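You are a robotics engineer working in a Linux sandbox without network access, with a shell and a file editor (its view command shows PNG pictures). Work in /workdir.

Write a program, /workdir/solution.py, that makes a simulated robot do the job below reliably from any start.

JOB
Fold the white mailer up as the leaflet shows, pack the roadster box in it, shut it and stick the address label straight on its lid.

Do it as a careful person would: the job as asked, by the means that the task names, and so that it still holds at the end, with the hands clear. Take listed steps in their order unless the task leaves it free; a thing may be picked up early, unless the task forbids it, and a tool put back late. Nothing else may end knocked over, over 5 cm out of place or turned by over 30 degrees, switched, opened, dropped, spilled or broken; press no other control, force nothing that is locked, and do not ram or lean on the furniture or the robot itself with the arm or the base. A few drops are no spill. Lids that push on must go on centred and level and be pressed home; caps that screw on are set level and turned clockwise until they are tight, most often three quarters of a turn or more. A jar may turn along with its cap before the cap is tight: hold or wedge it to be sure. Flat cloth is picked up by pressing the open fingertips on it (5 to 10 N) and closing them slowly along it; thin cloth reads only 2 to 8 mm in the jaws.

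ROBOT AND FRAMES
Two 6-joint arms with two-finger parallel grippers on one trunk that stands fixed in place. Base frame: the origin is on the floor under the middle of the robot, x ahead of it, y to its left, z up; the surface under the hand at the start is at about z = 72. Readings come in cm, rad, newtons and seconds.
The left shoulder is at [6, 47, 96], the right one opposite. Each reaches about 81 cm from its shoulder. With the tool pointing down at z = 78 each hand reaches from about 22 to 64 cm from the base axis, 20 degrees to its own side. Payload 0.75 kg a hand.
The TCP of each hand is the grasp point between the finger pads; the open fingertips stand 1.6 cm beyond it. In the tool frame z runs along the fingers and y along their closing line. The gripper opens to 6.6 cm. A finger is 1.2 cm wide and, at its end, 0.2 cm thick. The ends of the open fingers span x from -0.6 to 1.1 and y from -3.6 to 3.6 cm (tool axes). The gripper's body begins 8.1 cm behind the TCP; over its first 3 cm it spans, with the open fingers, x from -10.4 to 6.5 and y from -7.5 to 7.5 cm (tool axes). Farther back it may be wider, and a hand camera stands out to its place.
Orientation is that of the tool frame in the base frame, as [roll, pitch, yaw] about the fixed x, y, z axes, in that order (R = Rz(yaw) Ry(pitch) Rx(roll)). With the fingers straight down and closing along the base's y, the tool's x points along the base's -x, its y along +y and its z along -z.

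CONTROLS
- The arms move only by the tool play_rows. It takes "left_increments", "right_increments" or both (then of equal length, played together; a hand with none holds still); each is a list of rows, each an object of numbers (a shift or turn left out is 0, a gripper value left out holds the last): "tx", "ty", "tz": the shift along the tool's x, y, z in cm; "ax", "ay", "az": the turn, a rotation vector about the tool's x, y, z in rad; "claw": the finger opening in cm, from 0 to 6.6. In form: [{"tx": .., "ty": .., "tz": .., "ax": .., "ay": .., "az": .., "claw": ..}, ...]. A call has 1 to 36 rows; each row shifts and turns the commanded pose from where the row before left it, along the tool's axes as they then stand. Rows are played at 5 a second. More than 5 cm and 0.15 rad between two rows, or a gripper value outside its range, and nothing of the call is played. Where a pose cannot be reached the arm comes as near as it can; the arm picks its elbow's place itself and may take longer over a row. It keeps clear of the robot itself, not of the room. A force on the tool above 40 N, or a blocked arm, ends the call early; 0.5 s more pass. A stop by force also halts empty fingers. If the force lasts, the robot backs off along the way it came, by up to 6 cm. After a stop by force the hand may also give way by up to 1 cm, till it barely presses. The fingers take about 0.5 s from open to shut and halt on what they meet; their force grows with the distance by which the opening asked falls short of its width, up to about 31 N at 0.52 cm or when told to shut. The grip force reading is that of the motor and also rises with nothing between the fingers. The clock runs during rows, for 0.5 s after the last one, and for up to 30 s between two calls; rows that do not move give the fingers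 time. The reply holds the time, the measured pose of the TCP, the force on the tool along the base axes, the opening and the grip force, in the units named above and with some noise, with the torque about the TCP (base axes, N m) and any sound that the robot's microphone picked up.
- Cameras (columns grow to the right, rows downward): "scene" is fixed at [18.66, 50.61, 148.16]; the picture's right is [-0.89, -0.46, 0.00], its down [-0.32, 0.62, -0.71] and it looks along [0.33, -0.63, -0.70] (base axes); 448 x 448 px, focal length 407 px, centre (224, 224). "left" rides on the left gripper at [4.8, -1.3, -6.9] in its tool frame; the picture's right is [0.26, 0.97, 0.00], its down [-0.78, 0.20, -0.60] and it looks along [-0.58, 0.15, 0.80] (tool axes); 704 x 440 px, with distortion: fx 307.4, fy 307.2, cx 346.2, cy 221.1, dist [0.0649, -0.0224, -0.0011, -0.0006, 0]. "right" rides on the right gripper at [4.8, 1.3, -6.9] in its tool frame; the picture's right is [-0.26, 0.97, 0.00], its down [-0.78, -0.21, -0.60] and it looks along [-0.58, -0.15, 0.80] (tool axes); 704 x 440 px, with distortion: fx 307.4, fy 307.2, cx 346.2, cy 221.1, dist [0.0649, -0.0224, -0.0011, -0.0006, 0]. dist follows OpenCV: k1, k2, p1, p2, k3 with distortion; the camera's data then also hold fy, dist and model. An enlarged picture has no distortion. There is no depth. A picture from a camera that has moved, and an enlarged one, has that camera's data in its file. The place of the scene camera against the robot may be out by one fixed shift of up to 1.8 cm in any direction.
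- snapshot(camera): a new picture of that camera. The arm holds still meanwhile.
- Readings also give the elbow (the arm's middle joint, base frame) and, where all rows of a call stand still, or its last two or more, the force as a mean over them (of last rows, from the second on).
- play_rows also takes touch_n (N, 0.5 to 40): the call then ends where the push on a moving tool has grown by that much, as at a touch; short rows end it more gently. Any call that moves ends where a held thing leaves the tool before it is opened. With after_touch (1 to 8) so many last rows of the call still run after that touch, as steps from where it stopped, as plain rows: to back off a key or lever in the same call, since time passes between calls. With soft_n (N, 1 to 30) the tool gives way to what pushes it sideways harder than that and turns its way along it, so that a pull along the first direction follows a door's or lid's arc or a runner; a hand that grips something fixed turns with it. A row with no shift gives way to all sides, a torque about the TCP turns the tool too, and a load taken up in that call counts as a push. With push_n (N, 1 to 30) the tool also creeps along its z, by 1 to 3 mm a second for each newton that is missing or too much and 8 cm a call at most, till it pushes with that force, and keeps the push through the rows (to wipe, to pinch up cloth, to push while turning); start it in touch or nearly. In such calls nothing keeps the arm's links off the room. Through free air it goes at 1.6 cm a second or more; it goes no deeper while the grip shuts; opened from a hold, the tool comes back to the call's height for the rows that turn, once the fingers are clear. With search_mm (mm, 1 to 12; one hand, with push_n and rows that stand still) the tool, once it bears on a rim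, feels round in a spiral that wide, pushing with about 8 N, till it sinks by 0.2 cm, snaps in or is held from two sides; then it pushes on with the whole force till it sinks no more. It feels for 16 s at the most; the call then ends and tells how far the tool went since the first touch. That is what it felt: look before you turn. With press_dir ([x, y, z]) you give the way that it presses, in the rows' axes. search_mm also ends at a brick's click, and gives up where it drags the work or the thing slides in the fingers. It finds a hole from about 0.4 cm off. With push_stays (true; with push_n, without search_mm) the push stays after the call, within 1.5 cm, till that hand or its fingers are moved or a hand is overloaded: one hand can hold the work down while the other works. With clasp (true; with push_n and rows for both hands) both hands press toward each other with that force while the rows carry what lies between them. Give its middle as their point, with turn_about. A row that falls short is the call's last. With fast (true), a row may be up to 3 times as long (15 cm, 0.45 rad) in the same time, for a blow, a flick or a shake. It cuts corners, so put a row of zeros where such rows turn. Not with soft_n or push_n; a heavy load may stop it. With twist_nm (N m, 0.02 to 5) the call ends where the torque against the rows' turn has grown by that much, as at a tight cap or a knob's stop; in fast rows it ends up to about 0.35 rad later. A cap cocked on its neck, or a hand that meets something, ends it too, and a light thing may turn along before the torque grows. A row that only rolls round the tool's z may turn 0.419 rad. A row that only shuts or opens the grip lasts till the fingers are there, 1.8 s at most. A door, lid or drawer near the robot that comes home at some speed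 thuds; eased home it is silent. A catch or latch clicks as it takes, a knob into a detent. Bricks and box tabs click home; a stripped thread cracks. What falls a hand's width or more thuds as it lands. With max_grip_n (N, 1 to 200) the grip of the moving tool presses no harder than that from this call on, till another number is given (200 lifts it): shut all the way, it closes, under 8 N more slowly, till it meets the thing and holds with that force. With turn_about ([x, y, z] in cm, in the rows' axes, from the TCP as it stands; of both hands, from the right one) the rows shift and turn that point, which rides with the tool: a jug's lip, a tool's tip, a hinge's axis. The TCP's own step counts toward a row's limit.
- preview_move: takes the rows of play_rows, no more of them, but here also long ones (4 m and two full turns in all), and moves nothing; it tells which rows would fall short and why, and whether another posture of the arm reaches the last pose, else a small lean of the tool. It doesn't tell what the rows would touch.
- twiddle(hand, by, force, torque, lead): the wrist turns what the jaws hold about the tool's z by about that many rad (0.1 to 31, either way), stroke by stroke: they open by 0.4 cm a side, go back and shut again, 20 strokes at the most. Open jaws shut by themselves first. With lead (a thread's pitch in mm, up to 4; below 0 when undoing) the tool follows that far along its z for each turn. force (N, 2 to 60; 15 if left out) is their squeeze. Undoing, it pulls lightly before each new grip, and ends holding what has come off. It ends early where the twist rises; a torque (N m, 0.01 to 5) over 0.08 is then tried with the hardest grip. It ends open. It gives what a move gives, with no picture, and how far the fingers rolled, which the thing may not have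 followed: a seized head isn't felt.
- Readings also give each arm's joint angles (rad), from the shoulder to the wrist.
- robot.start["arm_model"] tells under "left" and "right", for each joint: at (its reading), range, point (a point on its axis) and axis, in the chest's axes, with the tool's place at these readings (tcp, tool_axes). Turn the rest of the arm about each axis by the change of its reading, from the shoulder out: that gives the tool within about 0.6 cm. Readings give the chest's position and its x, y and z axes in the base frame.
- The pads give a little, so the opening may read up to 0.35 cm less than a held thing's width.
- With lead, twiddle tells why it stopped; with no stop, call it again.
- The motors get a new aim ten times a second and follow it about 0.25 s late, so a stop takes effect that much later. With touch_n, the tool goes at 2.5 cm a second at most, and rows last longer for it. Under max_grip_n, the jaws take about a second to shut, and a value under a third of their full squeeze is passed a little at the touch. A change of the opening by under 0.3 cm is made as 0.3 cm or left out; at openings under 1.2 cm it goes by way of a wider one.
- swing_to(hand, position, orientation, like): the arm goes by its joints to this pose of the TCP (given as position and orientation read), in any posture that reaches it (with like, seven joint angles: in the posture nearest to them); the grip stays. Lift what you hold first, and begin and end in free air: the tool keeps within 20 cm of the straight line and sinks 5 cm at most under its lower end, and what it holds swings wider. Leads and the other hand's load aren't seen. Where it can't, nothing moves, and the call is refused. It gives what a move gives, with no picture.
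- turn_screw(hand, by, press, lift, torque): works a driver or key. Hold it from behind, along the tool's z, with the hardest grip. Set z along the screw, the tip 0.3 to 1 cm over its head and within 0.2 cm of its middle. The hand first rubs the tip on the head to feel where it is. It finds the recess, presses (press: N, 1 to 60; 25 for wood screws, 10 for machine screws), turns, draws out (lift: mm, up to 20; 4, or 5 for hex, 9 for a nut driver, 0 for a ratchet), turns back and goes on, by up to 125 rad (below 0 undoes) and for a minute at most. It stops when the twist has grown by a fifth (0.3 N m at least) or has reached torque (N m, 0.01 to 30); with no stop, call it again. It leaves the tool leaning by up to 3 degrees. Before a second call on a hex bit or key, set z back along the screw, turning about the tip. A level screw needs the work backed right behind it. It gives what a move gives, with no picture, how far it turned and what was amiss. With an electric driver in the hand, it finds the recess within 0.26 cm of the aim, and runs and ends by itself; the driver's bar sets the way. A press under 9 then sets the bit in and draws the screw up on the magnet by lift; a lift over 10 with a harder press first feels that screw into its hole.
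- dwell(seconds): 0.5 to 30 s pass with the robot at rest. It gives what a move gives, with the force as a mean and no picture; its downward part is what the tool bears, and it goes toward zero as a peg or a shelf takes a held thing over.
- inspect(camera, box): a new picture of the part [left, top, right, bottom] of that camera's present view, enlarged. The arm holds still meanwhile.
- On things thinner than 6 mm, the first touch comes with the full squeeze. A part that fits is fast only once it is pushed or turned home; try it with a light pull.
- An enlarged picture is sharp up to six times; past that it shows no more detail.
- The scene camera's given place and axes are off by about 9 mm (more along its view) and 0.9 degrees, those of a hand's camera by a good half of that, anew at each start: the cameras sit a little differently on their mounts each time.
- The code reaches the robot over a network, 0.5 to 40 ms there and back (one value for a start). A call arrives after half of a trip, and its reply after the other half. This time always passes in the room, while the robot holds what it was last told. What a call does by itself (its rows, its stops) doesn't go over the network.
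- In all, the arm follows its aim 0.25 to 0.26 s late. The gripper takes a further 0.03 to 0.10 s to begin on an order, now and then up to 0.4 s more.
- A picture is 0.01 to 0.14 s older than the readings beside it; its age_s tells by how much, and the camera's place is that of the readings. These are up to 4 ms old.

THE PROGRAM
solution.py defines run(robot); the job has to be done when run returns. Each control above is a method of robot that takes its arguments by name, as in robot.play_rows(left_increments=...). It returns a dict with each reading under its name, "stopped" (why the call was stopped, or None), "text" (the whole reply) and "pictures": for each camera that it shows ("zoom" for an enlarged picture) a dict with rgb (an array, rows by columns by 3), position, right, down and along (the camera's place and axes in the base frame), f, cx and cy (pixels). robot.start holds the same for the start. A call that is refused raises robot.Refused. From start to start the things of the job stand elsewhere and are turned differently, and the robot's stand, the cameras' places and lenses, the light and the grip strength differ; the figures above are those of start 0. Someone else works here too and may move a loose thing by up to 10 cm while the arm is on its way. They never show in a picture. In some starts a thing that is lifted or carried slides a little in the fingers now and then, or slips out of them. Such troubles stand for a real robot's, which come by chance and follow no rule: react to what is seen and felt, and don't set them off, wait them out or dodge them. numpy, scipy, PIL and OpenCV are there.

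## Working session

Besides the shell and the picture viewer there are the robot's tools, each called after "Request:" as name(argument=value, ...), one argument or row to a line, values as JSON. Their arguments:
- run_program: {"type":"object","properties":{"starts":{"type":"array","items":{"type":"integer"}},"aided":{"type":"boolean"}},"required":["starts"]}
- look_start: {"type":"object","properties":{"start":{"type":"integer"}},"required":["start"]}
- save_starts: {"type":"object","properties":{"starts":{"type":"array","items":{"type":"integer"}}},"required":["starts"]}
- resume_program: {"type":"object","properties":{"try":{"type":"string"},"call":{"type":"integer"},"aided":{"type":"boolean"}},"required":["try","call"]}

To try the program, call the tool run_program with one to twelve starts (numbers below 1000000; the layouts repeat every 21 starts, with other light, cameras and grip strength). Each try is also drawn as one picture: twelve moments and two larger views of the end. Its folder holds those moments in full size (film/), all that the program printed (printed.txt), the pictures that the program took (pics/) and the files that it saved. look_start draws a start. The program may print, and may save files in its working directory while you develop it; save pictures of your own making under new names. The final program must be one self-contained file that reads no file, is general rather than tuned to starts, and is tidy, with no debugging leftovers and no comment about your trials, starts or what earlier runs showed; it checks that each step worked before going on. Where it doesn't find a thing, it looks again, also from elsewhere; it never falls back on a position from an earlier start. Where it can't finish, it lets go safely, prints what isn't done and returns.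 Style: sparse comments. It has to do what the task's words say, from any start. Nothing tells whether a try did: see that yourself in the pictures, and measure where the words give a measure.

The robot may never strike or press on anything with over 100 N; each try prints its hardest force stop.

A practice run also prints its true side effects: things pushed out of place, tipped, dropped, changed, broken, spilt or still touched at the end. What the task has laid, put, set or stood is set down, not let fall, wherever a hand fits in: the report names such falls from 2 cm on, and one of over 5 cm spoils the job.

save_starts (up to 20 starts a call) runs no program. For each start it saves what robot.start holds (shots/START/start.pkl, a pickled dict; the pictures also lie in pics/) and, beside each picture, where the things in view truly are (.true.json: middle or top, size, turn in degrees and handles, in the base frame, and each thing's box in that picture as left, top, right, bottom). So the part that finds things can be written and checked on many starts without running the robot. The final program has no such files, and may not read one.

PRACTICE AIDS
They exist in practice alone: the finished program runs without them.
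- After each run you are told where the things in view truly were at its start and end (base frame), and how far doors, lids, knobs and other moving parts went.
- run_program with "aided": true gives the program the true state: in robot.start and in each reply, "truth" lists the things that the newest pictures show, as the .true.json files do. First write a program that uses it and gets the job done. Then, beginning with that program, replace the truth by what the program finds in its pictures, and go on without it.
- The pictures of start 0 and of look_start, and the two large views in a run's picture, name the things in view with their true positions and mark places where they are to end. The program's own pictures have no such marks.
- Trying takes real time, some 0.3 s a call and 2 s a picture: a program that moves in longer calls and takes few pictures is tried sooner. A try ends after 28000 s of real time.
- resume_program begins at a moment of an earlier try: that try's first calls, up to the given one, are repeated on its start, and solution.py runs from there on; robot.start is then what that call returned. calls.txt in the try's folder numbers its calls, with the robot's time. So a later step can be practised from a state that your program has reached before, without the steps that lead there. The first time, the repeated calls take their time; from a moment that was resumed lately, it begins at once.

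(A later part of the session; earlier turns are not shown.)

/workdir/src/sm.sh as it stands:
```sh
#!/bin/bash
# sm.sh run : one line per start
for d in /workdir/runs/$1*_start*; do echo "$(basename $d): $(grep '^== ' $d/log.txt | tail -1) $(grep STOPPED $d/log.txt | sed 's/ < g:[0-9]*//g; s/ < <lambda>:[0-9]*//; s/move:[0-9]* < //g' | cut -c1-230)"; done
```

Request:
run_program(
  starts=[0,1,2,3,4,6,7,9],
  aided=true,
)

```text
start 0: the program ran to its end; ended at 516 s after 338 calls; force stops 0; side effects: parcel back is still touched; parcel right dust is still touched; picture: runs/121_start0/film.png
truly, at the start (base frame, cm): white mailer middle [37.8, -5.1, 72.1], turned -73.0 degrees; roadster box middle [53.3, 22.5, 73.7], turned 136.0 degrees; white mailer inside top [38.2, -5.0, 72.3], turned -73.0 degrees; address label middle [51.1, -34.1, 79.5], turned -127.0 degrees; white mailer right front ear middle [33.9, -17.6, 72.1], turned to -0.0 degrees (shut 90.0, open 0.0); white mailer right outer wall middle [41.2, -15.8, 72.1], turned to -0.0 degrees (shut 90.0, open 0.0); white mailer right wall top middle [42.0, -18.4, 72.1], turned to 0.0 degrees (shut 90.0, open 0.0); white mailer right inner wall middle [42.8, -21.0, 72.1], turned to 0.0 degrees (shut 90.0, open 0.0); white mailer left inner wall middle [32.8, 10.8, 72.1], turned to 0.0 degrees (shut 90.0, open 0.0); white mailer left wall top middle [33.6, 8.3, 72.1], turned to 0.0 degrees (shut 90.0, open 0.0); white mailer right back ear middle [48.2, -13.1, 72.1], turned to 0.0 degrees (shut 90.0, open 0.0); white mailer left outer wall middle [34.4, 5.6, 72.1], turned to -0.0 degrees (shut 90.0, open 0.0); white mailer front wall middle [30.5, -7.4, 72.1], turned to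 0.0 degrees (shut 90.0, open 0.0); white mailer left back ear middle [41.8, 7.4, 72.1], turned to 0.0 degrees (shut 90.0, open 0.0); white mailer left front ear middle [27.4, 2.9, 72.1], turned to -0.0 degrees (shut 90.0, open 0.0); white mailer back wall middle [45.1, -2.8, 72.1], turned to -0.0 degrees (shut 90.0, open 0.0)
truly, at the end (base frame, cm): white mailer middle [35.4, 2.6, 72.2], turned -91.0 degrees; roadster box middle [57.9, 19.7, 73.7], turned 89.0 degrees; white mailer inside top [35.8, 2.6, 72.3], turned -91.0 degrees; address label middle [51.1, -34.1, 79.5], turned -127.0 degrees; white mailer right back ear middle [40.4, -8.3, 74.4], turned to -1.1 degrees (shut 90.0, open 0.0); white mailer right lid wing middle [42.1, -6.9, 81.9], turned to 14.6 degrees (shut 90.0, open 0.0); white mailer right outer wall middle [35.2, -8.6, 72.2], turned to 1.0 degrees (shut 90.0, open 0.0); white mailer back wall middle [40.6, 2.5, 74.6], turned to 90.6 degrees (shut 90.0, open 0.0); white mailer right wall top middle [35.1, -11.4, 72.3], turned to 1.3 degrees (shut 90.0, open 0.0); white mailer front wall middle [30.1, 2.7, 74.5], turned to 88.3 degrees (shut 90.0, open 0.0); white mailer left front ear middle [32.5, 11.4, 74.5], turned to 83.7 degrees (shut 90.0, open 0.0); white mailer lid middle [42.7, 2.4, 81.6], turned to -24.5 degrees (shut 90.0, open 0.0); white mailer right inner wall middle [35.0, -14.0, 72.4], turned to 0.2 degrees (shut 90.0, open 0.0); white mailer left inner wall middle [35.7, 15.7, 78.4], turned to 1.4 degrees (shut 90.0, open 0.0); white mailer left wall top middle [35.7, 15.1, 75.8], turned to 32.4 degrees (shut 90.0, open 0.0); white mailer left outer wall middle [35.7, 13.2, 73.8], turned to 42.7 degrees (shut 90.0, open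 0.0)
truly, parts that move: white mailer right front ear turns from 90 (shut) to 0 (open) degrees: -0 at the start, -40.1 to 0.1 on the way, -20.2 at the end; white mailer right outer wall turns from 90 (shut) to 0 (open) degrees: -0 at the start, -0 to 1 on the way, 1 at the end; white mailer right wall top turns from 90 (shut) to 0 (open) degrees: 0 at the start, 0 to 1.3 on the way, 1.3 at the end; white mailer right inner wall turns from 90 (shut) to 0 (open) degrees: 0 at the start, 0 to 0.3 on the way, 0.2 at the end; white mailer left inner wall turns from 90 (shut) to 0 (open) degrees: 0 at the start, 0 to 11 on the way, 1.4 at the end; white mailer left wall top turns from 90 (shut) to 0 (open) degrees: 0 at the start, 0 to 69 on the way, 32.4 at the end; white mailer right back ear turns from 90 (shut) to 0 (open) degrees: 0 at the start, -1.3 to 0.1 on the way, -1.1 at the end; white mailer left outer wall turns from 90 (shut) to 0 (open) degrees: -0 at the start, -0.1 to 90.5 on the way, 42.7 at the end

start 1: the program ran to its end; ended at 557 s after 374 calls; force stops 0; side effects: parcel back is still touched; picture: runs/121_start1/film.png
truly, at the start (base frame, cm): white mailer middle [32.9, -14.3, 72.1], turned -121.0 degrees; roadster box middle [53.3, 19.5, 73.7], turned 170.0 degrees; white mailer inside top [33.3, -14.5, 72.3], turned -121.0 degrees; address label middle [55.3, -39.5, 79.5], turned -72.0 degrees; white mailer right back ear middle [33.8, -27.4, 72.1], turned to 0.0 degrees (shut 90.0, open 0.0); white mailer right lid wing middle [41.1, -30.3, 72.1], turned to 0.0 degrees (shut 90.0, open 0.0); white mailer back wall middle [39.5, -18.3, 72.1], turned to -0.0 degrees (shut 90.0, open 0.0); white mailer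 lid middle [45.9, -22.2, 72.1], turned to -0.0 degrees (shut 90.0, open 0.0); white mailer right outer wall middle [27.1, -24.0, 72.1], turned to -0.0 degrees (shut 90.0, open 0.0); white mailer right wall top middle [25.7, -26.3, 72.1], turned to 0.0 degrees (shut 90.0, open 0.0); white mailer right inner wall middle [24.3, -28.6, 72.1], turned to 0.0 degrees (shut 90.0, open 0.0); white mailer left front ear middle [32.0, -1.3, 72.1], turned to -0.0 degrees (shut 90.0, open 0.0); white mailer tuck flap middle [52.0, -25.9, 72.1], turned to 0.0 degrees (shut 90.0, open 0.0); white mailer left inner wall middle [41.5, -0.1, 72.1], turned to 0.0 degrees (shut 90.0, open 0.0); white mailer left wall top middle [40.1, -2.4, 72.1], turned to 0.0 degrees (shut 90.0, open 0.0); white mailer left outer wall middle [38.7, -4.7, 72.1], turned to -0.0 degrees (shut 90.0, open 0.0)
truly, at the end (base frame, cm): white mailer middle [33.9, 3.1, 72.2], turned -90.0 degrees; roadster box middle [57.3, 19.7, 73.7], turned 88.0 degrees; white mailer inside top [34.3, 3.1, 72.3], turned -90.0 degrees; address label middle [55.3, -39.5, 79.5], turned -72.0 degrees; white mailer right back ear middle [39.2, -7.6, 74.4], turned to 0.1 degrees (shut 90.0, open 0.0); white mailer left lid wing middle [39.4, 12.6, 82.2], turned to -1.4 degrees (shut 90.0, open 0.0); white mailer left inner wall middle [33.9, 12.8, 77.0], turned to 64.8 degrees (shut 90.0, open 0.0); white mailer right lid wing middle [39.5, -6.3, 82.2], turned to 0.4 degrees (shut 90.0, open 0.0); white mailer right outer wall middle [34.0, -8.1, 72.2], turned to 0.9 degrees (shut 90.0, open 0.0); white mailer left wall top middle [33.8, 15.1, 76.1], turned to 51.9 degrees (shut 90.0, open 0.0); white mailer back wall middle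 [39.1, 3.1, 74.6], turned to 91.8 degrees (shut 90.0, open 0.0); white mailer left front ear middle [30.7, 11.8, 74.5], turned to 83.2 degrees (shut 90.0, open 0.0); white mailer left outer wall middle [33.9, 13.6, 74.0], turned to 47.8 degrees (shut 90.0, open 0.0); white mailer left back ear middle [36.8, 11.7, 74.3], turned to 87.7 degrees (shut 90.0, open 0.0); white mailer lid middle [39.4, 3.1, 82.0], turned to -5.7 degrees (shut 90.0, open 0.0); white mailer right inner wall middle [34.1, -13.6, 72.4], turned to 0.2 degrees (shut 90.0, open 0.0)
truly, parts that move: white mailer right back ear turns from 90 (shut) to 0 (open) degrees: 0 at the start, 0 to 0.1 on the way, 0.1 at the end; white mailer right lid wing turns from 90 (shut) to 0 (open) degrees: 0 at the start, 0 to 0.5 on the way, 0.4 at the end; white mailer back wall turns from 90 (shut) to 0 (open) degrees: -0 at the start, -0 to 121.5 on the way, 91.8 at the end; white mailer lid turns from 90 (shut) to 0 (open) degrees: -0 at the start, -5.7 to 15.6 on the way, -5.7 at the end; white mailer right outer wall turns from 90 (shut) to 0 (open) degrees: -0 at the start, -0.1 to 1 on the way, 0.9 at the end; white mailer right wall top turns from 90 (shut) to 0 (open) degrees: 0 at the start, 0 to 1.3 on the way, 1.3 at the end; white mailer right inner wall turns from 90 (shut) to 0 (open) degrees: 0 at the start, 0 to 0.2 on the way, 0.2 at the end; white mailer left front ear turns from 90 (shut) to 0 (open) degrees: -0 at the start, -32.1 to 135.8 on the way, 83.2 at the end

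start 2: the program ran to its end; ended at 469 s after 310 calls; force stops 0; side effects: parcel back is still touched; parcel right dust is still touched; picture: runs/121_start2/film.png
truly, at the start (base frame, cm): white mailer middle [26.8, -6.6, 72.1], turned -90.0 degrees; roadster box middle [45.3, 11.2, 73.7], turned -39.0 degrees; white mailer inside top [27.2, -6.6, 72.3], turned -90.0 degrees; address label middle [41.4, -34.8, 79.5], turned -98.0 degrees; label feeder middle [45.7, -35.4, 75.7], turned -98.0 degrees; white mailer left back ear middle [34.4, 4.1, 72.1], turned to 0.0 degrees (shut 90.0, open 0.0); white mailer left lid wing middle [42.2, 2.7, 72.1], turned to 0.0 degrees (shut 90.0, open 0.0); white mailer left outer wall middle [26.9, 4.6, 72.1], turned to -0.0 degrees (shut 90.0, open 0.0); white mailer left wall top middle [26.9, 7.4, 72.1], turned to 0.0 degrees (shut 90.0, open 0.0); white mailer back wall middle [34.5, -6.7, 72.1], turned to -0.0 degrees (shut 90.0, open 0.0); white mailer left inner wall middle [26.9, 10.0, 72.1], turned to 0.0 degrees (shut 90.0, open 0.0); white mailer lid middle [42.0, -6.7, 72.1], turned to -0.0 degrees (shut 90.0, open 0.0); white mailer left front ear middle [19.4, 4.2, 72.1], turned to -0.0 degrees (shut 90.0, open 0.0); white mailer tuck flap middle [49.1, -6.7, 72.1], turned to 0.0 degrees (shut 90.0, open 0.0); white mailer right inner wall middle [26.8, -23.3, 72.1], turned to 0.0 degrees (shut 90.0, open 0.0); white mailer right lid wing middle [42.1, -16.1, 72.1], turned to 0.0 degrees (shut 90.0, open 0.0)
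truly, at the end (base frame, cm): white mailer middle [35.1, 3.3, 72.2], turned -90.0 degrees; roadster box middle [57.7, 20.3, 73.7], turned -90.0 degrees; white mailer inside top [35.5, 3.3, 72.3], turned -90.0 degrees; address label middle [41.4, -34.8, 79.5], turned -98.0 degrees; white mailer right back ear middle [40.4, -7.4, 74.4], turned to -1.1 degrees (shut 90.0, open 0.0); white mailer left wall top middle [35.2, 11.9, 77.1], turned to 70.2 degrees (shut 90.0, open 0.0); white mailer right lid wing middle [41.3, -6.1, 82.1], turned to 4.9 degrees (shut 90.0, open 0.0); white mailer right outer wall middle [35.1, -7.9, 72.2], turned to 1.0 degrees (shut 90.0, open 0.0); white mailer left lid wing middle [41.5, 12.7, 82.0], turned to -0.1 degrees (shut 90.0, open 0.0); white mailer left inner wall middle [35.2, 11.4, 74.9], turned to 105.2 degrees (shut 90.0, open 0.0); white mailer left outer wall middle [35.2, 12.2, 74.6], turned to 89.5 degrees (shut 90.0, open 0.0); white mailer right wall top middle [35.1, -10.6, 72.3], turned to 1.2 degrees (shut 90.0, open 0.0); white mailer left front ear middle [32.0, 11.9, 74.6], turned to 89.4 degrees (shut 90.0, open 0.0); white mailer back wall middle [40.3, 3.3, 74.6], turned to 91.5 degrees (shut 90.0, open 0.0); white mailer left back ear middle [38.1, 11.8, 74.4], turned to 89.5 degrees (shut 90.0, open 0.0); white mailer lid middle [41.4, 3.3, 81.9], turned to -14.4 degrees (shut 90.0, open 0.0)
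truly, parts that move: white mailer left back ear turns from 90 (shut) to 0 (open) degrees: 0 at the start, -6.8 to 141.5 on the way, 89.5 at the end; white mailer left lid wing turns from 90 (shut) to 0 (open) degrees: 0 at the start, -0.1 to 1.4 on the way, -0.1 at the end; white mailer left outer wall turns from 90 (shut) to 0 (open) degrees: -0 at the start, -0.1 to 90.5 on the way, 89.5 at the end; white mailer left wall top turns from 90 (shut) to 0 (open) degrees: 0 at the start, 0 to 98.8 on the way, 70.2 at the end; white mailer back wall turns from 90 (shut) to 0 (open) degrees: -0 at the start, -0 to 135.3 on the way, 91.5 at the end; white mailer left inner wall turns from 90 (shut) to 0 (open) degrees: 0 at the start, 0 to 111.5 on the way, 105.2 at the end; white mailer lid turns from 90 (shut) to 0 (open) degrees: -0 at the start, -20.7 to 8.1 on the way, -14.4 at the end; white mailer left front ear turns from 90 (shut) to 0 (open) degrees: -0 at the start, -31.4 to 136.2 on the way, 89.4 at the end

start 3: the program ran to its end; ended at 545 s after 367 calls; force stops 0; side effects: parcel back is still touched; parcel right dust is still touched; picture: runs/121_start3/film.png
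truly, at the start (base frame, cm): white mailer middle [37.0, -5.6, 72.1], turned -107.0 degrees; roadster box middle [53.1, 20.5, 73.7], turned -110.0 degrees; white mailer inside top [37.4, -5.7, 72.3], turned -107.0 degrees; address label middle [51.1, -35.5, 79.5], turned -67.0 degrees; white mailer left wall top middle [41.1, 7.8, 72.1], turned to 0.0 degrees (shut 90.0, open 0.0); white mailer left inner wall middle [41.9, 10.3, 72.1], turned to 0.0 degrees (shut 90.0, open 0.0); white mailer left outer wall middle [40.3, 5.1, 72.1], turned to -0.0 degrees (shut 90.0, open 0.0); white mailer left front ear middle [33.0, 6.9, 72.1], turned to -0.0 degrees (shut 90.0, open 0.0); white mailer left back ear middle [47.3, 2.4, 72.1], turned to 0.0 degrees (shut 90.0, open 0.0); white mailer front wall middle [29.7, -3.4, 72.1], turned to 0.0 degrees (shut 90.0, open 0.0); white mailer left lid wing middle [54.3, -1.1, 72.1], turned to 0.0 degrees (shut 90.0, open 0.0); white mailer back wall middle [44.3, -7.9, 72.1], turned to -0.0 degrees (shut 90.0, open 0.0); white mailer right back ear middle [41.0, -18.1, 72.1], turned to 0.0 degrees (shut 90.0, open 0.0); white mailer right wall top middle [32.9, -19.0, 72.1], turned to 0.0 degrees (shut 90.0, open 0.0); white mailer right outer wall middle [33.7, -16.4, 72.1], turned to -0.0 degrees (shut 90.0, open 0.0); white mailer right inner wall middle [32.1, -21.5, 72.1], turned to 0.0 degrees (shut 90.0, open 0.0)
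truly, at the end (base frame, cm): white mailer middle [34.2, 3.6, 72.2], turned -89.0 degrees; roadster box middle [56.3, 21.0, 73.7], turned -90.0 degrees; white mailer inside top [34.6, 3.6, 72.3], turned -89.0 degrees; address label middle [51.1, -35.5, 79.5], turned -67.0 degrees; white mailer right back ear middle [39.5, -7.1, 74.4], turned to -1.1 degrees (shut 90.0, open 0.0); white mailer left wall top middle [34.1, 12.1, 77.0], turned to 81.6 degrees (shut 90.0, open 0.0); white mailer left inner wall middle [34.1, 11.7, 74.7], turned to 97.4 degrees (shut 90.0, open 0.0); white mailer left outer wall middle [34.1, 12.5, 74.6], turned to 89.5 degrees (shut 90.0, open 0.0); white mailer right lid wing middle [40.7, -5.7, 82.0], turned to 7.9 degrees (shut 90.0, open 0.0); white mailer left front ear middle [31.0, 12.1, 74.5], turned to 89.4 degrees (shut 90.0, open 0.0); white mailer right outer wall middle [34.3, -7.6, 72.2], turned to 1.0 degrees (shut 90.0, open 0.0); white mailer left back ear middle [37.0, 12.1, 74.4], turned to 89.5 degrees (shut 90.0, open 0.0); white mailer left lid wing middle [40.7, 13.1, 82.0], turned to 0.1 degrees (shut 90.0, open 0.0); white mailer back wall middle [39.4, 3.7, 74.6], turned to 91.3 degrees (shut 90.0, open 0.0); white mailer right wall top middle [34.3, -10.4, 72.3], turned to 1.2 degrees (shut 90.0, open 0.0); white mailer lid middle [40.8, 3.7, 81.8], turned to -17.6 degrees (shut 90.0, open 0.0)
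truly, parts that move: white mailer left wall top turns from 90 (shut) to 0 (open) degrees: 0 at the start, 0 to 99 on the way, 81.6 at the end; white mailer left inner wall turns from 90 (shut) to 0 (open) degrees: 0 at the start, 0 to 111.6 on the way, 97.4 at the end; white mailer left outer wall turns from 90 (shut) to 0 (open) degrees: -0 at the start, -0.1 to 90.6 on the way, 89.5 at the end; white mailer left front ear turns from 90 (shut) to 0 (open) degrees: -0 at the start, -30.6 to 139.7 on the way, 89.4 at the end; white mailer left back ear turns from 90 (shut) to 0 (open) degrees: 0 at the start, -6.4 to 137.9 on the way, 89.5 at the end; white mailer front wall turns from 90 (shut) to 0 (open) degrees: 0 at the start, 0 to 149.1 on the way, 88 at the end; white mailer left lid wing turns from 90 (shut) to 0 (open) degrees: 0 at the start, 0 to 1.4 on the way, 0.1 at the end; white mailer back wall turns from 90 (shut) to 0 (open) degrees: -0 at the start, -0 to 135.8 on the way, 91.3 at the end

start 4: the program ran to its end; ended at 63 s after 47 calls; force stops 0; side effects: parcel right side is still touched; parcel left side is still touched; picture: runs/121_start4/film.png
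truly, at the start (base frame, cm): white mailer middle [37.1, -18.5, 72.1], turned -36.0 degrees; roadster box middle [49.3, 21.7, 73.7], turned 88.0 degrees; white mailer inside top [37.3, -18.1, 72.3], turned -36.0 degrees; address label middle [41.1, -39.3, 79.5], turned -119.0 degrees; label feeder middle [44.9, -41.4, 75.7], turned -119.0 degrees; white mailer left lid wing middle [38.5, -0.6, 72.1], turned to 0.0 degrees (shut 90.0, open 0.0); white mailer left back ear middle [32.8, -6.1, 72.1], turned to 0.0 degrees (shut 90.0, open 0.0); white mailer right front ear middle [41.4, -30.9, 72.1], turned to -0.0 degrees (shut 90.0, open 0.0); white mailer lid middle [46.0, -6.2, 72.1], turned to -0.0 degrees (shut 90.0, open 0.0); white mailer tuck flap middle [50.2, -0.5, 72.1], turned to 0.0 degrees (shut 90.0, open 0.0); white mailer left inner wall middle [23.6, -8.7, 72.1], turned to 0.0 degrees (shut 90.0, open 0.0); white mailer left wall top middle [25.8, -10.2, 72.1], turned to 0.0 degrees (shut 90.0, open 0.0); white mailer back wall middle [41.6, -12.3, 72.1], turned to -0.0 degrees (shut 90.0, open 0.0); white mailer left outer wall middle [28.0, -11.8, 72.1], turned to -0.0 degrees (shut 90.0, open 0.0); white mailer front wall middle [32.6, -24.6, 72.1], turned to 0.0 degrees (shut 90.0, open 0.0); white mailer right wall top middle [48.4, -26.7, 72.1], turned to 0.0 degrees (shut 90.0, open 0.0)
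truly, at the end (base frame, cm): white mailer middle [35.0, -11.4, 72.1], turned -35.0 degrees; roadster box middle [57.9, 19.1, 73.7], turned 88.0 degrees; address label middle [41.1, -39.3, 79.5], turned -119.0 degrees; white mailer right outer wall middle [44.2, -17.8, 72.1], turned to -0.0 degrees (shut 90.0, open 0.0); white mailer left outer wall middle [25.8, -4.9, 72.1], turned to -0.0 degrees (shut 90.0, open 0.0); white mailer left wall top middle [23.6, -3.4, 72.1], turned to 0.5 degrees (shut 90.0, open 0.0); white mailer right wall top middle [46.5, -19.4, 72.1], turned to 0.3 degrees (shut 90.0, open 0.0); white mailer left inner wall middle [21.4, -1.8, 72.2], turned to -0.0 degrees (shut 90.0, open 0.0); white mailer right inner wall middle [48.7, -20.9, 72.2], turned to 0.1 degrees (shut 90.0, open 0.0); white mailer left back ear middle [30.5, 0.9, 72.2], turned to 0.1 degrees (shut 90.0, open 0.0); white mailer right back ear middle [48.1, -11.4, 72.2], turned to 0.1 degrees (shut 90.0, open 0.0); white mailer right front ear middle [39.5, -23.7, 72.2], turned to 0.1 degrees (shut 90.0, open 0.0); white mailer left front ear middle [21.9, -11.4, 72.2], turned to 0.0 degrees (shut 90.0, open 0.0); white mailer back wall middle [39.4, -5.1, 72.2], turned to 0.0 degrees (shut 90.0, open 0.0); white mailer front wall middle [30.7, -17.6, 72.2], turned to 0.1 degrees (shut 90.0, open 0.0); white mailer left lid wing middle [36.1, 6.5, 72.2], turned to 0.0 degrees (shut 90.0, open 0.0)
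truly, parts that move: white mailer left lid wing turns from 90 (shut) to 0 (open) degrees: 0 at the start, 0 to 0 on the way, 0 at the end; white mailer left back ear turns from 90 (shut) to 0 (open) degrees: 0 at the start, 0 to 0.1 on the way, 0.1 at the end; white mailer right front ear turns from 90 (shut) to 0 (open) degrees: -0 at the start, -0 to 0.1 on the way, 0.1 at the end; white mailer lid turns from 90 (shut) to 0 (open) degrees: -0 at the start, -0 to -0 on the way, -0 at the end; white mailer tuck flap turns from 90 (shut) to 0 (open) degrees: 0 at the start, 0 to 0 on the way, 0 at the end; white mailer left inner wall turns from 90 (shut) to 0 (open) degrees: 0 at the start, 0 to 0 on the way, -0 at the end; white mailer left wall top turns from 90 (shut) to 0 (open) degrees: 0 at the start, 0 to 0.5 on the way, 0.5 at the end; white mailer back wall turns from 90 (shut) to 0 (open) degrees: -0 at the start, -0 to -0 on the way, 0 at the end

start 6: the program ran to its end; ended at 362 s after 259 calls; force stops 0; side effects: parcel lid is still touched; parcel left dust is still touched; picture: runs/121_start6/film.png
truly, at the start (base frame, cm): white mailer middle [32.4, -4.1, 72.1], turned -51.0 degrees; roadster box middle [53.0, 19.2, 73.7], turned 128.0 degrees; white mailer inside top [32.7, -3.8, 72.3], turned -51.0 degrees; address label middle [40.6, -40.8, 79.5], turned -95.0 degrees; white mailer left lid wing middle [38.2, 12.9, 72.1], turned to 0.0 degrees (shut 90.0, open 0.0); white mailer lid middle [44.1, 5.6, 72.1], turned to -0.0 degrees (shut 90.0, open 0.0); white mailer left back ear middle [31.4, 9.0, 72.1], turned to 0.0 degrees (shut 90.0, open 0.0); white mailer tuck flap middle [49.6, 10.1, 72.1], turned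 to 0.0 degrees (shut 90.0, open 0.0); white mailer back wall middle [38.3, 0.8, 72.1], turned to -0.0 degrees (shut 90.0, open 0.0); white mailer left outer wall middle [25.3, 4.6, 72.1], turned to -0.0 degrees (shut 90.0, open 0.0); white mailer left wall top middle [23.5, 6.7, 72.1], turned to 0.0 degrees (shut 90.0, open 0.0); white mailer right lid wing middle [50.2, -1.6, 72.1], turned to 0.0 degrees (shut 90.0, open 0.0); white mailer left inner wall middle [21.8, 8.8, 72.1], turned to 0.0 degrees (shut 90.0, open 0.0); label feeder middle [44.9, -41.2, 75.7], turned -95.0 degrees; white mailer right back ear middle [45.0, -7.6, 72.1], turned to 0.0 degrees (shut 90.0, open 0.0); white mailer right inner wall middle [43.0, -16.9, 72.1], turned to 0.0 degrees (shut 90.0, open 0.0)
truly, at the end (base frame, cm): white mailer middle [31.7, -2.6, 72.1], turned -85.0 degrees; roadster box middle [56.6, 19.8, 73.7], turned 89.0 degrees; white mailer inside top [32.1, -2.6, 72.3], turned -85.0 degrees; address label middle [40.6, -40.8, 79.5], turned -95.0 degrees; white mailer left lid wing middle [29.5, 6.6, 79.6], turned to 0.1 degrees (shut 90.0, open 0.0); white mailer left front ear middle [25.6, 7.7, 74.4], turned to 2.6 degrees (shut 90.0, open 0.0); white mailer lid middle [30.4, -2.7, 79.5], turned to -3.7 degrees (shut 90.0, open 0.0); white mailer left outer wall middle [30.8, 8.6, 72.1], turned to 0.0 degrees (shut 90.0, open 0.0); white mailer tuck flap middle [25.8, -3.1, 85.0], turned to -0.0 degrees (shut 90.0, open 0.0); white mailer left back ear middle [34.5, 8.4, 73.8], turned to 0.0 degrees (shut 90.0, open 0.0); white mailer front wall middle [26.4, -3.1, 74.5], turned to 88.0 degrees (shut 90.0, open 0.0); white mailer left wall top middle [30.6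, 11.3, 72.2], turned to 0.9 degrees (shut 90.0, open 0.0); white mailer back wall middle [35.3, -2.3, 73.9], turned to 133.8 degrees (shut 90.0, open 0.0); white mailer left inner wall middle [30.4, 14.0, 72.2], turned to -0.0 degrees (shut 90.0, open 0.0); white mailer right lid wing middle [31.0, -12.1, 79.6], turned to 0.1 degrees (shut 90.0, open 0.0); white mailer right front ear middle [26.5, -13.7, 74.4], turned to -19.1 degrees (shut 90.0, open 0.0)
truly, parts that move: white mailer left lid wing turns from 90 (shut) to 0 (open) degrees: 0 at the start, 0 to 1.4 on the way, 0.1 at the end; white mailer lid turns from 90 (shut) to 0 (open) degrees: -0 at the start, -3.7 to 7.8 on the way, -3.7 at the end; white mailer left back ear turns from 90 (shut) to 0 (open) degrees: 0 at the start, -6.1 to 63.8 on the way, 0 at the end; white mailer tuck flap turns from 90 (shut) to 0 (open) degrees: 0 at the start, 0 to 0 on the way, -0 at the end; white mailer back wall turns from 90 (shut) to 0 (open) degrees: -0 at the start, -0 to 133.8 on the way, 133.8 at the end; white mailer left outer wall turns from 90 (shut) to 0 (open) degrees: -0 at the start, -0.1 to 0.2 on the way, 0 at the end; white mailer left wall top turns from 90 (shut) to 0 (open) degrees: 0 at the start, 0 to 0.9 on the way, 0.9 at the end; white mailer right lid wing turns from 90 (shut) to 0 (open) degrees: 0 at the start, 0 to 0.1 on the way, 0.1 at the end

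start 7: the program ran to its end; ended at 38 s after 27 calls; force stops 0; side effects: none; picture: runs/121_start7/film.png
truly, at the start (base frame, cm): white mailer middle [35.3, -5.4, 72.1], turned -106.0 degrees; roadster box middle [43.4, 20.7, 73.7], turned -155.0 degrees; white mailer inside top [35.7, -5.5, 72.3], turned -106.0 degrees; address label middle [39.6, -34.6, 79.5], turned -83.0 degrees; label feeder middle [43.9, -34.1, 75.7], turned -83.0 degrees; white mailer right lid wing middle [47.4, -18.7, 72.1], turned to 0.0 degrees (shut 90.0, open 0.0); white mailer right back ear middle [39.6, -17.8, 72.1], turned to 0.0 degrees (shut 90.0, open 0.0); white mailer right inner wall middle [30.7, -21.4, 72.1], turned to 0.0 degrees (shut 90.0, open 0.0); white mailer left front ear middle [31.1, 7.0, 72.1], turned to -0.0 degrees (shut 90.0, open 0.0); white mailer left wall top middle [39.2, 8.0, 72.1], turned to 0.0 degrees (shut 90.0, open 0.0); white mailer left inner wall middle [40.0, 10.6, 72.1], turned to 0.0 degrees (shut 90.0, open 0.0); white mailer left outer wall middle [38.5, 5.4, 72.1], turned to -0.0 degrees (shut 90.0, open 0.0); white mailer right outer wall middle [32.2, -16.2, 72.1], turned to -0.0 degrees (shut 90.0, open 0.0); white mailer left back ear middle [45.5, 2.8, 72.1], turned to 0.0 degrees (shut 90.0, open 0.0); white mailer front wall middle [28.0, -3.3, 72.1], turned to 0.0 degrees (shut 90.0, open 0.0); white mailer lid middle [49.9, -9.6, 72.1], turned to -0.0 degrees (shut 90.0, open 0.0)
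truly, at the end (base frame, cm): white mailer middle [35.3, -5.4, 72.1], turned -106.0 degrees; roadster box middle [49.4, 20.1, 73.7], turned -127.0 degrees; white mailer inside top [35.7, -5.5, 72.3], turned -106.0 degrees; address label middle [39.6, -34.6, 79.5], turned -83.0 degrees; white mailer left inner wall middle [40.0, 10.6, 72.1], turned to 0.0 degrees (shut 90.0, open 0.0); white mailer left wall top middle [39.2, 8.0, 72.1], turned to 0.0 degrees (shut 90.0, open 0.0); white mailer left back ear middle [45.5, 2.8, 72.1], turned to 0.0 degrees (shut 90.0, open 0.0); white mailer left outer wall middle [38.5, 5.4, 72.1], turned to -0.0 degrees (shut 90.0, open 0.0); white mailer left lid wing middle [52.6, -0.6, 72.1], turned to 0.0 degrees (shut 90.0, open 0.0); mailer leaflet middle [73.5, 5.3, 85.3], turned -91.0 degrees; label feeder middle [43.9, -34.1, 75.7], turned -83.0 degrees; white mailer right inner wall middle [30.7, -21.4, 72.1], turned to 0.0 degrees (shut 90.0, open 0.0); white mailer back wall middle [42.7, -7.5, 72.1], turned to -0.0 degrees (shut 90.0, open 0.0); white mailer lid middle [49.9, -9.6, 72.1], turned to -0.0 degrees (shut 90.0, open 0.0); white mailer right wall top middle [31.4, -18.8, 72.1], turned to 0.0 degrees (shut 90.0, open 0.0); white mailer tuck flap middle [56.7, -11.6, 72.1], turned to 0.0 degrees (shut 90.0, open 0.0)
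truly, parts that move: white mailer right lid wing turns from 90 (shut) to 0 (open) degrees: 0 at the start, 0 to 0 on the way, 0 at the end; white mailer right back ear turns from 90 (shut) to 0 (open) degrees: 0 at the start, 0 to 0 on the way, 0 at the end; white mailer right inner wall turns from 90 (shut) to 0 (open) degrees: 0 at the start, 0 to 0 on the way, 0 at the end; white mailer left front ear turns from 90 (shut) to 0 (open) degrees: -0 at the start, -0 to -0 on the way, -0 at the end; white mailer left wall top turns from 90 (shut) to 0 (open) degrees: 0 at the start, 0 to 0 on the way, 0 at the end; white mailer left inner wall turns from 90 (shut) to 0 (open) degrees: 0 at the start, 0 to 0 on the way, 0 at the end; white mailer left outer wall turns from 90 (shut) to 0 (open) degrees: -0 at the start, -0 to -0 on the way, -0 at the end; white mailer right outer wall turns from 90 (shut) to 0 (open) degrees: -0 at the start, -0 to -0 on the way, -0 at the end

start 9: the program ran to its end; ended at 919 s after 649 calls; force stops 0; side effects: none; picture: runs/121_start9/film.png
truly, at the start (base frame, cm): white mailer middle [33.4, -8.1, 72.1], turned -98.0 degrees; roadster box middle [52.2, 10.1, 73.7], turned -60.0 degrees; white mailer inside top [33.8, -8.2, 72.3], turned -98.0 degrees; address label middle [44.6, -39.5, 79.5], turned -57.0 degrees; label feeder middle [48.2, -37.1, 75.7], turned -57.0 degrees; white mailer right inner wall middle [31.1, -24.6, 72.1], turned to 0.0 degrees (shut 90.0, open 0.0); white mailer right back ear middle [39.4, -19.8, 72.1], turned to 0.0 degrees (shut 90.0, open 0.0); white mailer right wall top middle [31.5, -22.0, 72.1], turned to 0.0 degrees (shut 90.0, open 0.0); white mailer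 right outer wall middle [31.9, -19.3, 72.1], turned to -0.0 degrees (shut 90.0, open 0.0); white mailer right lid wing middle [47.2, -19.5, 72.1], turned to 0.0 degrees (shut 90.0, open 0.0); white mailer right front ear middle [24.5, -17.7, 72.1], turned to -0.0 degrees (shut 90.0, open 0.0); white mailer back wall middle [41.0, -9.2, 72.1], turned to -0.0 degrees (shut 90.0, open 0.0); white mailer lid middle [48.4, -10.2, 72.1], turned to -0.0 degrees (shut 90.0, open 0.0); white mailer tuck flap middle [55.5, -11.2, 72.1], turned to 0.0 degrees (shut 90.0, open 0.0); white mailer front wall middle [25.9, -7.1, 72.1], turned to 0.0 degrees (shut 90.0, open 0.0); white mailer left lid wing middle [49.8, -0.9, 72.1], turned to 0.0 degrees (shut 90.0, open 0.0)
truly, at the end (base frame, cm): white mailer middle [37.8, -5.2, 72.1], turned -84.0 degrees; roadster box middle [36.8, -4.7, 74.0], turned -84.0 degrees; address label middle [39.8, -7.6, 79.8], turned -84.0 degrees; label feeder middle [48.2, -37.1, 75.7], turned -57.0 degrees; white mailer right lid wing middle [38.6, -12.7, 78.7], turned to 95.6 degrees (shut 90.0, open 0.0); white mailer right wall top middle [38.7, -13.6, 77.0], turned to 85.3 degrees (shut 90.0, open 0.0); white mailer right outer wall middle [38.8, -14.0, 74.6], turned to 89.4 degrees (shut 90.0, open 0.0); white mailer right inner wall middle [38.7, -13.3, 74.7], turned to 93.8 degrees (shut 90.0, open 0.0); white mailer tuck flap middle [32.8, -5.7, 82.9], turned to 42.6 degrees (shut 90.0, open 0.0); white mailer lid middle [38.9, -5.0, 80.0], turned to 51.8 degrees (shut 90.0, open 0.0); white mailer front wall middle [32.6, -5.7, 74.5], turned to 90.7 degrees (shut 90.0, open 0.0); white mailer left lid wing middle [36.9, 2.5, 78.7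], turned to 90.3 degrees (shut 90.0, open 0.0); white mailer left wall top middle [36.9, 3.3, 77.0], turned to 85.4 degrees (shut 90.0, open 0.0); white mailer left outer wall middle [36.9, 3.6, 74.6], turned to 89.4 degrees (shut 90.0, open 0.0); white mailer left inner wall middle [37.0, 2.9, 74.7], turned to 93.7 degrees (shut 90.0, open 0.0); white mailer back wall middle [43.0, -4.6, 74.6], turned to 91.2 degrees (shut 90.0, open 0.0)
truly, parts that move: white mailer right inner wall turns from 90 (shut) to 0 (open) degrees: 0 at the start, 0 to 110.2 on the way, 93.8 at the end; white mailer right back ear turns from 90 (shut) to 0 (open) degrees: 0 at the start, -0.3 to 137.7 on the way, 89.5 at the end; white mailer right wall top turns from 90 (shut) to 0 (open) degrees: 0 at the start, 0 to 99.7 on the way, 85.3 at the end; white mailer right outer wall turns from 90 (shut) to 0 (open) degrees: -0 at the start, -0 to 90.5 on the way, 89.4 at the end; white mailer right lid wing turns from 90 (shut) to 0 (open) degrees: 0 at the start, 0 to 168.7 on the way, 95.6 at the end; white mailer right front ear turns from 90 (shut) to 0 (open) degrees: -0 at the start, -37.9 to 138.4 on the way, 89.4 at the end; white mailer back wall turns from 90 (shut) to 0 (open) degrees: -0 at the start, -0 to 131.1 on the way, 91.2 at the end; white mailer lid turns from 90 (shut) to 0 (open) degrees: -0 at the start, -16.2 to 87.4 on the way, 51.8 at the end
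```

```bash
cd /workdir/src; ./sm.sh 12[1-9]
```

```text
121_start0: == left_side @271 sim 416 real 401 cpu 23 STOPPED goto:254 < roll:832 < side:852 < left_side:855 Trouble('the left hand cannot reach [33. 23. 74.]')
121_start1: == left_side @274 sim 414 real 399 cpu 24 STOPPED roll:843 < side:852 < left_side:855 Trouble('the left wall did not click home')
121_start2: == left_side @210 sim 325 real 330 cpu 18 STOPPED roll:843 < side:852 < left_side:855 Trouble('the left wall did not click home')
121_start3: == left_side @271 sim 407 real 390 cpu 23 STOPPED lead:177 < roll:841 < side:852 < left_side:855 Trouble('the left hand cannot reach [34. 12. 79.]')
121_start4: == lay_out @29 sim 44 real 45 cpu 7 STOPPED drag:664 < lay_out:731 Trouble('a pose was out of reach')
121_start6: == back_wall @210 sim 296 real 287 cpu 22 STOPPED back_wall:776 Trouble('a pose was out of reach')
121_start7: == clear_box @16 sim 27 real 28 cpu 6 STOPPED clear_box:726 Trouble('stopped in row 10 (left hand): the held thing left the tool; the commanded pose is now the measured one')
121_start9: == end @649 sim 919 real 1048 cpu 46 
```

```bash
cd /workdir/runs; for k in 0 1 2 3; do echo "--- $k"; sed -n '/== lay_out/,$p' 121_start$k/log.txt | cut -c1-170; done
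```

```text
--- 0
== lay_out @29 sim 46 real 46 cpu 6
  [45] drag: x=35.2 y=-2.1 yaw=-82
  calibrate [2.3 2.6 1.1 2.9 1.7 0.8 1.5 4.3 2.5 3.1 1.5 3.  2.9 1.2 2.2 2.2 1.8 4.  1.7 2.1] off [-0.25  0.6 ] yaw 0.8 0.9s
  [111] drag: y=-1.5 yaw=-88
  calibrate [2.5 2.9 1.4 3.  2.  1.  1.4 4.2 2.7 2.7 1.8 2.8 2.9 1.2 2.1 2.2 1.7 3.9 1.8 2.2 1.9 4.1 1.6 3.1 1.8 2.  3.1 1.  2.4 1.6 1.4 2.2 2.  2.6] off [-0.31  0.48] ya
== front_wall @161 sim 224 real 205 cpu 19
  [180] pry_ear -1: y=-1.7 LFE=26
  [188] pinch left: LFE=43
  [196] lever_wall -1: y=-1.9 F=89 LFE=2 RFE=-20
  fit [203, 205] r2.4 share 0.48 1.3s x=34.9-0.00 y=-2.2+0.14 yaw=-88+0.3 F=88+22
== back_wall @207 sim 300 real 282 cpu 21
  [226] pry_ear 1: x=34.9 y=-2.4 yaw=-89 LBE=25
  [234] pinch left: LBE=42
  [241] lever_wall 1: B=27 LBE=12
  [249] pinch left: B=56 lid=6 LW=2
  fit [263, 267] r2.4 share 0.49 1.0s x=32.8-0.03 y=-2.8+0.11 yaw=-89+1.3
== left_side @271 sim 416 real 401 cpu 23
  [279] pinch right: x=32.9 y=-2.7 yaw=-88 B=77 lid=-14 LBE=6 RBE=-1 RW=4
  [283] hold_back right: x=35.2 y=3.6 yaw=-91 B=91
  fit [287, 291] r1.2 share 0.48 0.8s x=35.1+0.02 y=3.5+0.27 yaw=-91+0.8 RW=10-10
  [301] fold_ear left back: y=3.4 lid=-20 LBE=84 LW=0 RW=10
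  [309] fold_ear left front: x=35.0 F=83 LFE=79
  fit [314, 318] r1.2 share 0.46 1.0s x=35.0-0.05 y=3.4+0.14 yaw=-91+0.9
  [328] sweep left: y=3.1 lid=-24 LBE=86 LO=45 LT=32 LI=2 RW=14 RO=1 RT=1
STOPPED goto:254 < roll:832 < g:1026 < side:852 < left_side:855 < <lambda>:1077 Trouble('the left hand cannot reach [33. 23. 74.]')
     l tip [ 4.85 -7.8   7.57] err [-0.15 -0.08  0.2 ] w 0.0
     r tip [7.49 5.23 2.9 ] err [ 0.31  0.07 -0.02] w 0.18
  [336] stop: F=88 LFE=84 LO=43
--- 1
== lay_out @30 sim 47 real 43 cpu 7
  [46] drag: x=35.9 y=-2.2 yaw=-95
  no sighting right (60, 50, 24, -1) 88
  calibrate [2.  2.  2.  1.7 1.8 1.3 1.7 2.4 1.8 1.8 1.5 2.  1.3 1.4 1.7 1.8 1.7 1.8 1.6] off [ 0.38 -0.09] yaw -0.0 0.8s
  [112] drag: x=35.0 y=-1.6 yaw=-91
  no sighting right (60, 50, 24, -1) 156
  calibrate [1.9 2.  2.5 1.8 1.6 1.7 2.1 2.2 1.6 2.7 1.4 1.8 1.6 0.9 1.4 1.5 2.1 2.  1.7 1.7 2.6 3.3 2.2 1.4 1.8 1.7 1.1 1.8 1.6 1.7 1.6 1.5] off [ 0.47 -0.02] yaw 0.4 1.
== front_wall @164 sim 226 real 201 cpu 20
  [183] pry_ear -1: LFE=26
  [191] pinch left: LFE=43
  [199] lever_wall -1: F=89 LFE=2 RFE=-21
  fit [206, 208] r2.4 share 0.49 1.2s x=34.8+0.03 y=-2.0+0.05 yaw=-91+0.6 F=89+23
== back_wall @210 sim 300 real 280 cpu 22
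  [229] pry_ear 1: x=34.8 y=-2.2 LBE=30
  [237] pinch left: LBE=42
  [244] lever_wall 1: B=27 LBE=15
  [252] pinch left: B=56 lid=6 LW=1
  fit [266, 270] r2.4 share 0.48 1.0s x=32.0+0.03 y=-2.1-0.05 yaw=-91-0.1
== left_side @274 sim 414 real 399 cpu 24
  [282] pinch right: x=32.3 yaw=-92 B=69 lid=-6 LBE=7
  [286] hold_back right: x=35.1 y=3.7 yaw=-90 B=92
  fit [290, 294] r1.2 share 0.50 1.0s x=35.1-0.04 y=3.7+0.05 yaw=-90+0.3
  [304] fold_ear left back: LBE=82
  [312] fold_ear left front: F=84 LFE=79
  fit [317, 321] r1.2 share 0.44 0.9s x=35.0-0.02 y=3.6+0.05 yaw=-90+0.5 F=84+4
  [331] sweep left: x=34.9 y=3.3 LBE=88 LW=-0 LO=45 LT=31 LI=3 RO=1 RT=1
STOPPED roll:843 < g:1026 < side:852 < left_side:855 < <lambda>:1077 Trouble('the left wall did not click home')
     l tip [ 8.11 -0.67  9.19] err [-0.09 -0.07  0.19] w 0.0
     r tip [7.63 4.59 2.96] err [ 0.16 -0.45 -0.04] w 0.21
  [372] stop: x=34.4 y=3.1 F=86 LFE=83 LW=-1 LO=48 LT=52 LI=65
--- 2
== lay_out @32 sim 47 real 49 cpu 7
  [48] drag: x=34.3 y=-2.1 yaw=-91
  calibrate [1.3 1.4 1.5 0.9 1.3 1.2 1.6 2.3 3.2 2.1 1.4 1.2 1.5 1.1 2.  2.7 0.8 1.2 2.4 1.8] off [-0.36  0.22] yaw 0.3 0.8s
== front_wall @100 sim 136 real 132 cpu 13
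  [119] pry_ear -1: x=34.6 LFE=26
  [127] pinch left: LFE=42
  [135] lever_wall -1: x=34.4 y=-2.3 F=88 LFE=3 LT=1 RFE=-20
  fit [142, 144] r2.4 share 0.46 1.2s x=34.2-0.01 y=-2.6-0.03 yaw=-91-0.0 F=88+22
== back_wall @146 sim 211 real 211 cpu 15
  [165] pry_ear 1: x=34.1 y=-2.8 LBE=24
  [173] pinch left: LBE=43
  [180] lever_wall 1: B=27 LBE=11
  [188] pinch left: B=54 lid=7
  fit [202, 206] r2.4 share 0.50 1.1s x=32.0-0.01 y=-3.2-0.07 yaw=-91+0.1
== left_side @210 sim 325 real 330 cpu 18
  [218] pinch right: x=32.1 y=-3.2 B=77 lid=-15 LBE=4 RBE=-1 RW=5
  [222] hold_back right: x=35.0 y=4.0 yaw=-90 B=91
  fit [226, 230] r1.2 share 0.51 1.2s x=35.0-0.01 y=3.9+0.04 yaw=-90-0.1 RW=8-6
  [240] fold_ear left back: lid=-17 LBE=83 RW=8
  [248] fold_ear left front: F=84 LFE=80
  fit [253, 257] r1.2 share 0.49 0.7s x=35.0-0.10 y=3.8+0.00 yaw=-90+0.1
  [267] sweep left: y=3.7 F=82 lid=-20 LBE=87 LO=45 LT=32 LI=2 RW=11 RO=1 RT=1
STOPPED roll:843 < g:1026 < side:852 < left_side:855 < <lambda>:1077 Trouble('the left wall did not click home')
     l tip [ 7.97 -0.6   9.12] err [-0.23  0.    0.12] w 0.0
     r tip [7.48 4.97 3.01] err [ 0.13 -0.33 -0.06] w 0.18
  [308] stop: x=34.7 y=3.5 F=86 lid=-14 LFE=89 LBE=90 LO=90 LT=70 LI=105 RW=5
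--- 3
== lay_out @29 sim 45 real 45 cpu 7
  [45] drag: x=36.2 y=-2.0 yaw=-96
  calibrate [2.6 1.5 2.8 2.3 1.2 1.2 1.7 1.8 2.2 2.1 2.6 1.3 2.5 0.9 5.6 1.7 1.8 1.8 1.9 2.6] off [ 0.35 -0.38] yaw -0.7 0.7s
  [111] drag: x=35.5 y=-1.6 yaw=-92
  no sighting right (60, 50, 24, -1) 153
  calibrate [2.8 1.5 3.1 2.2 1.2 1.2 2.  1.6 1.9 2.4 2.2 1.3 2.6 0.8 5.8 1.7 1.7 1.9 1.8 2.4 1.1 1.6 1.9 1.8 2.  1.1 2.6 1.3 2.  1.8 1.4 1.6 2.3] off [ 0.34 -0.42] yaw -0
== front_wall @161 sim 219 real 197 cpu 19
  [180] pry_ear -1: y=-1.8 LFE=21
  [188] pinch left: LFE=43
  [196] lever_wall -1: x=35.3 F=88 LFE=1 RFE=-20
  fit [203, 205] r2.4 share 0.49 1.1s x=35.1+0.05 y=-2.1-0.17 yaw=-92-0.7
== back_wall @207 sim 293 real 273 cpu 21
  [226] pry_ear 1: x=35.0 y=-2.4 LBE=27
  [234] pinch left: LBE=43
  [241] lever_wall 1: B=27 LBE=13
  [249] pinch left: B=55 lid=6 LW=1
  fit [263, 267] r2.4 share 0.43 1.1s x=32.8+0.11 y=-2.6+0.16 yaw=-92-0.8 F=88+3
== left_side @271 sim 407 real 390 cpu 23
  [279] pinch right: x=33.0 y=-2.6 B=78 lid=-16 LBE=6 LW=0 RBE=-1 RW=6
  [283] hold_back right: x=34.8 y=3.7 yaw=-89 B=90 lid=-20 RW=10
  fit [287, 291] r1.2 share 0.49 1.0s x=34.8+0.16 y=3.6+0.30 yaw=-89-1.3 RW=10-10
  [301] fold_ear left back: LBE=80
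  [309] fold_ear left front: y=3.5 F=83 lid=-17 LFE=82 RW=7
  fit [314, 318] r1.2 share 0.48 0.7s x=34.7+0.18 y=3.5+0.21 yaw=-89-1.2 RW=7+3
  [328] sweep left: y=3.3 lid=-25 LBE=86 LO=45 LT=31 LI=2 RW=15 RO=1 RT=1
  ! 359 heard: click, click
STOPPED lead:177 < move:186 < move:1039 < move:625 < roll:841 < g:1026 < side:852 < left_side:855 < <lambda>:1077 Trouble('the left hand cannot reach [34. 12. 79.]')
     l tip [ 8.33 -0.57  7.14] err [-0.17  0.03  0.14] w 3.55
     r tip [7.53 4.85 2.85] err [ 0.04 -0.43 -0.02] w 0.2
  [365] stop: x=34.5 F=88 lid=-18 LFE=89 LBE=90 LO=90 LT=82 LI=97 RW=8
```

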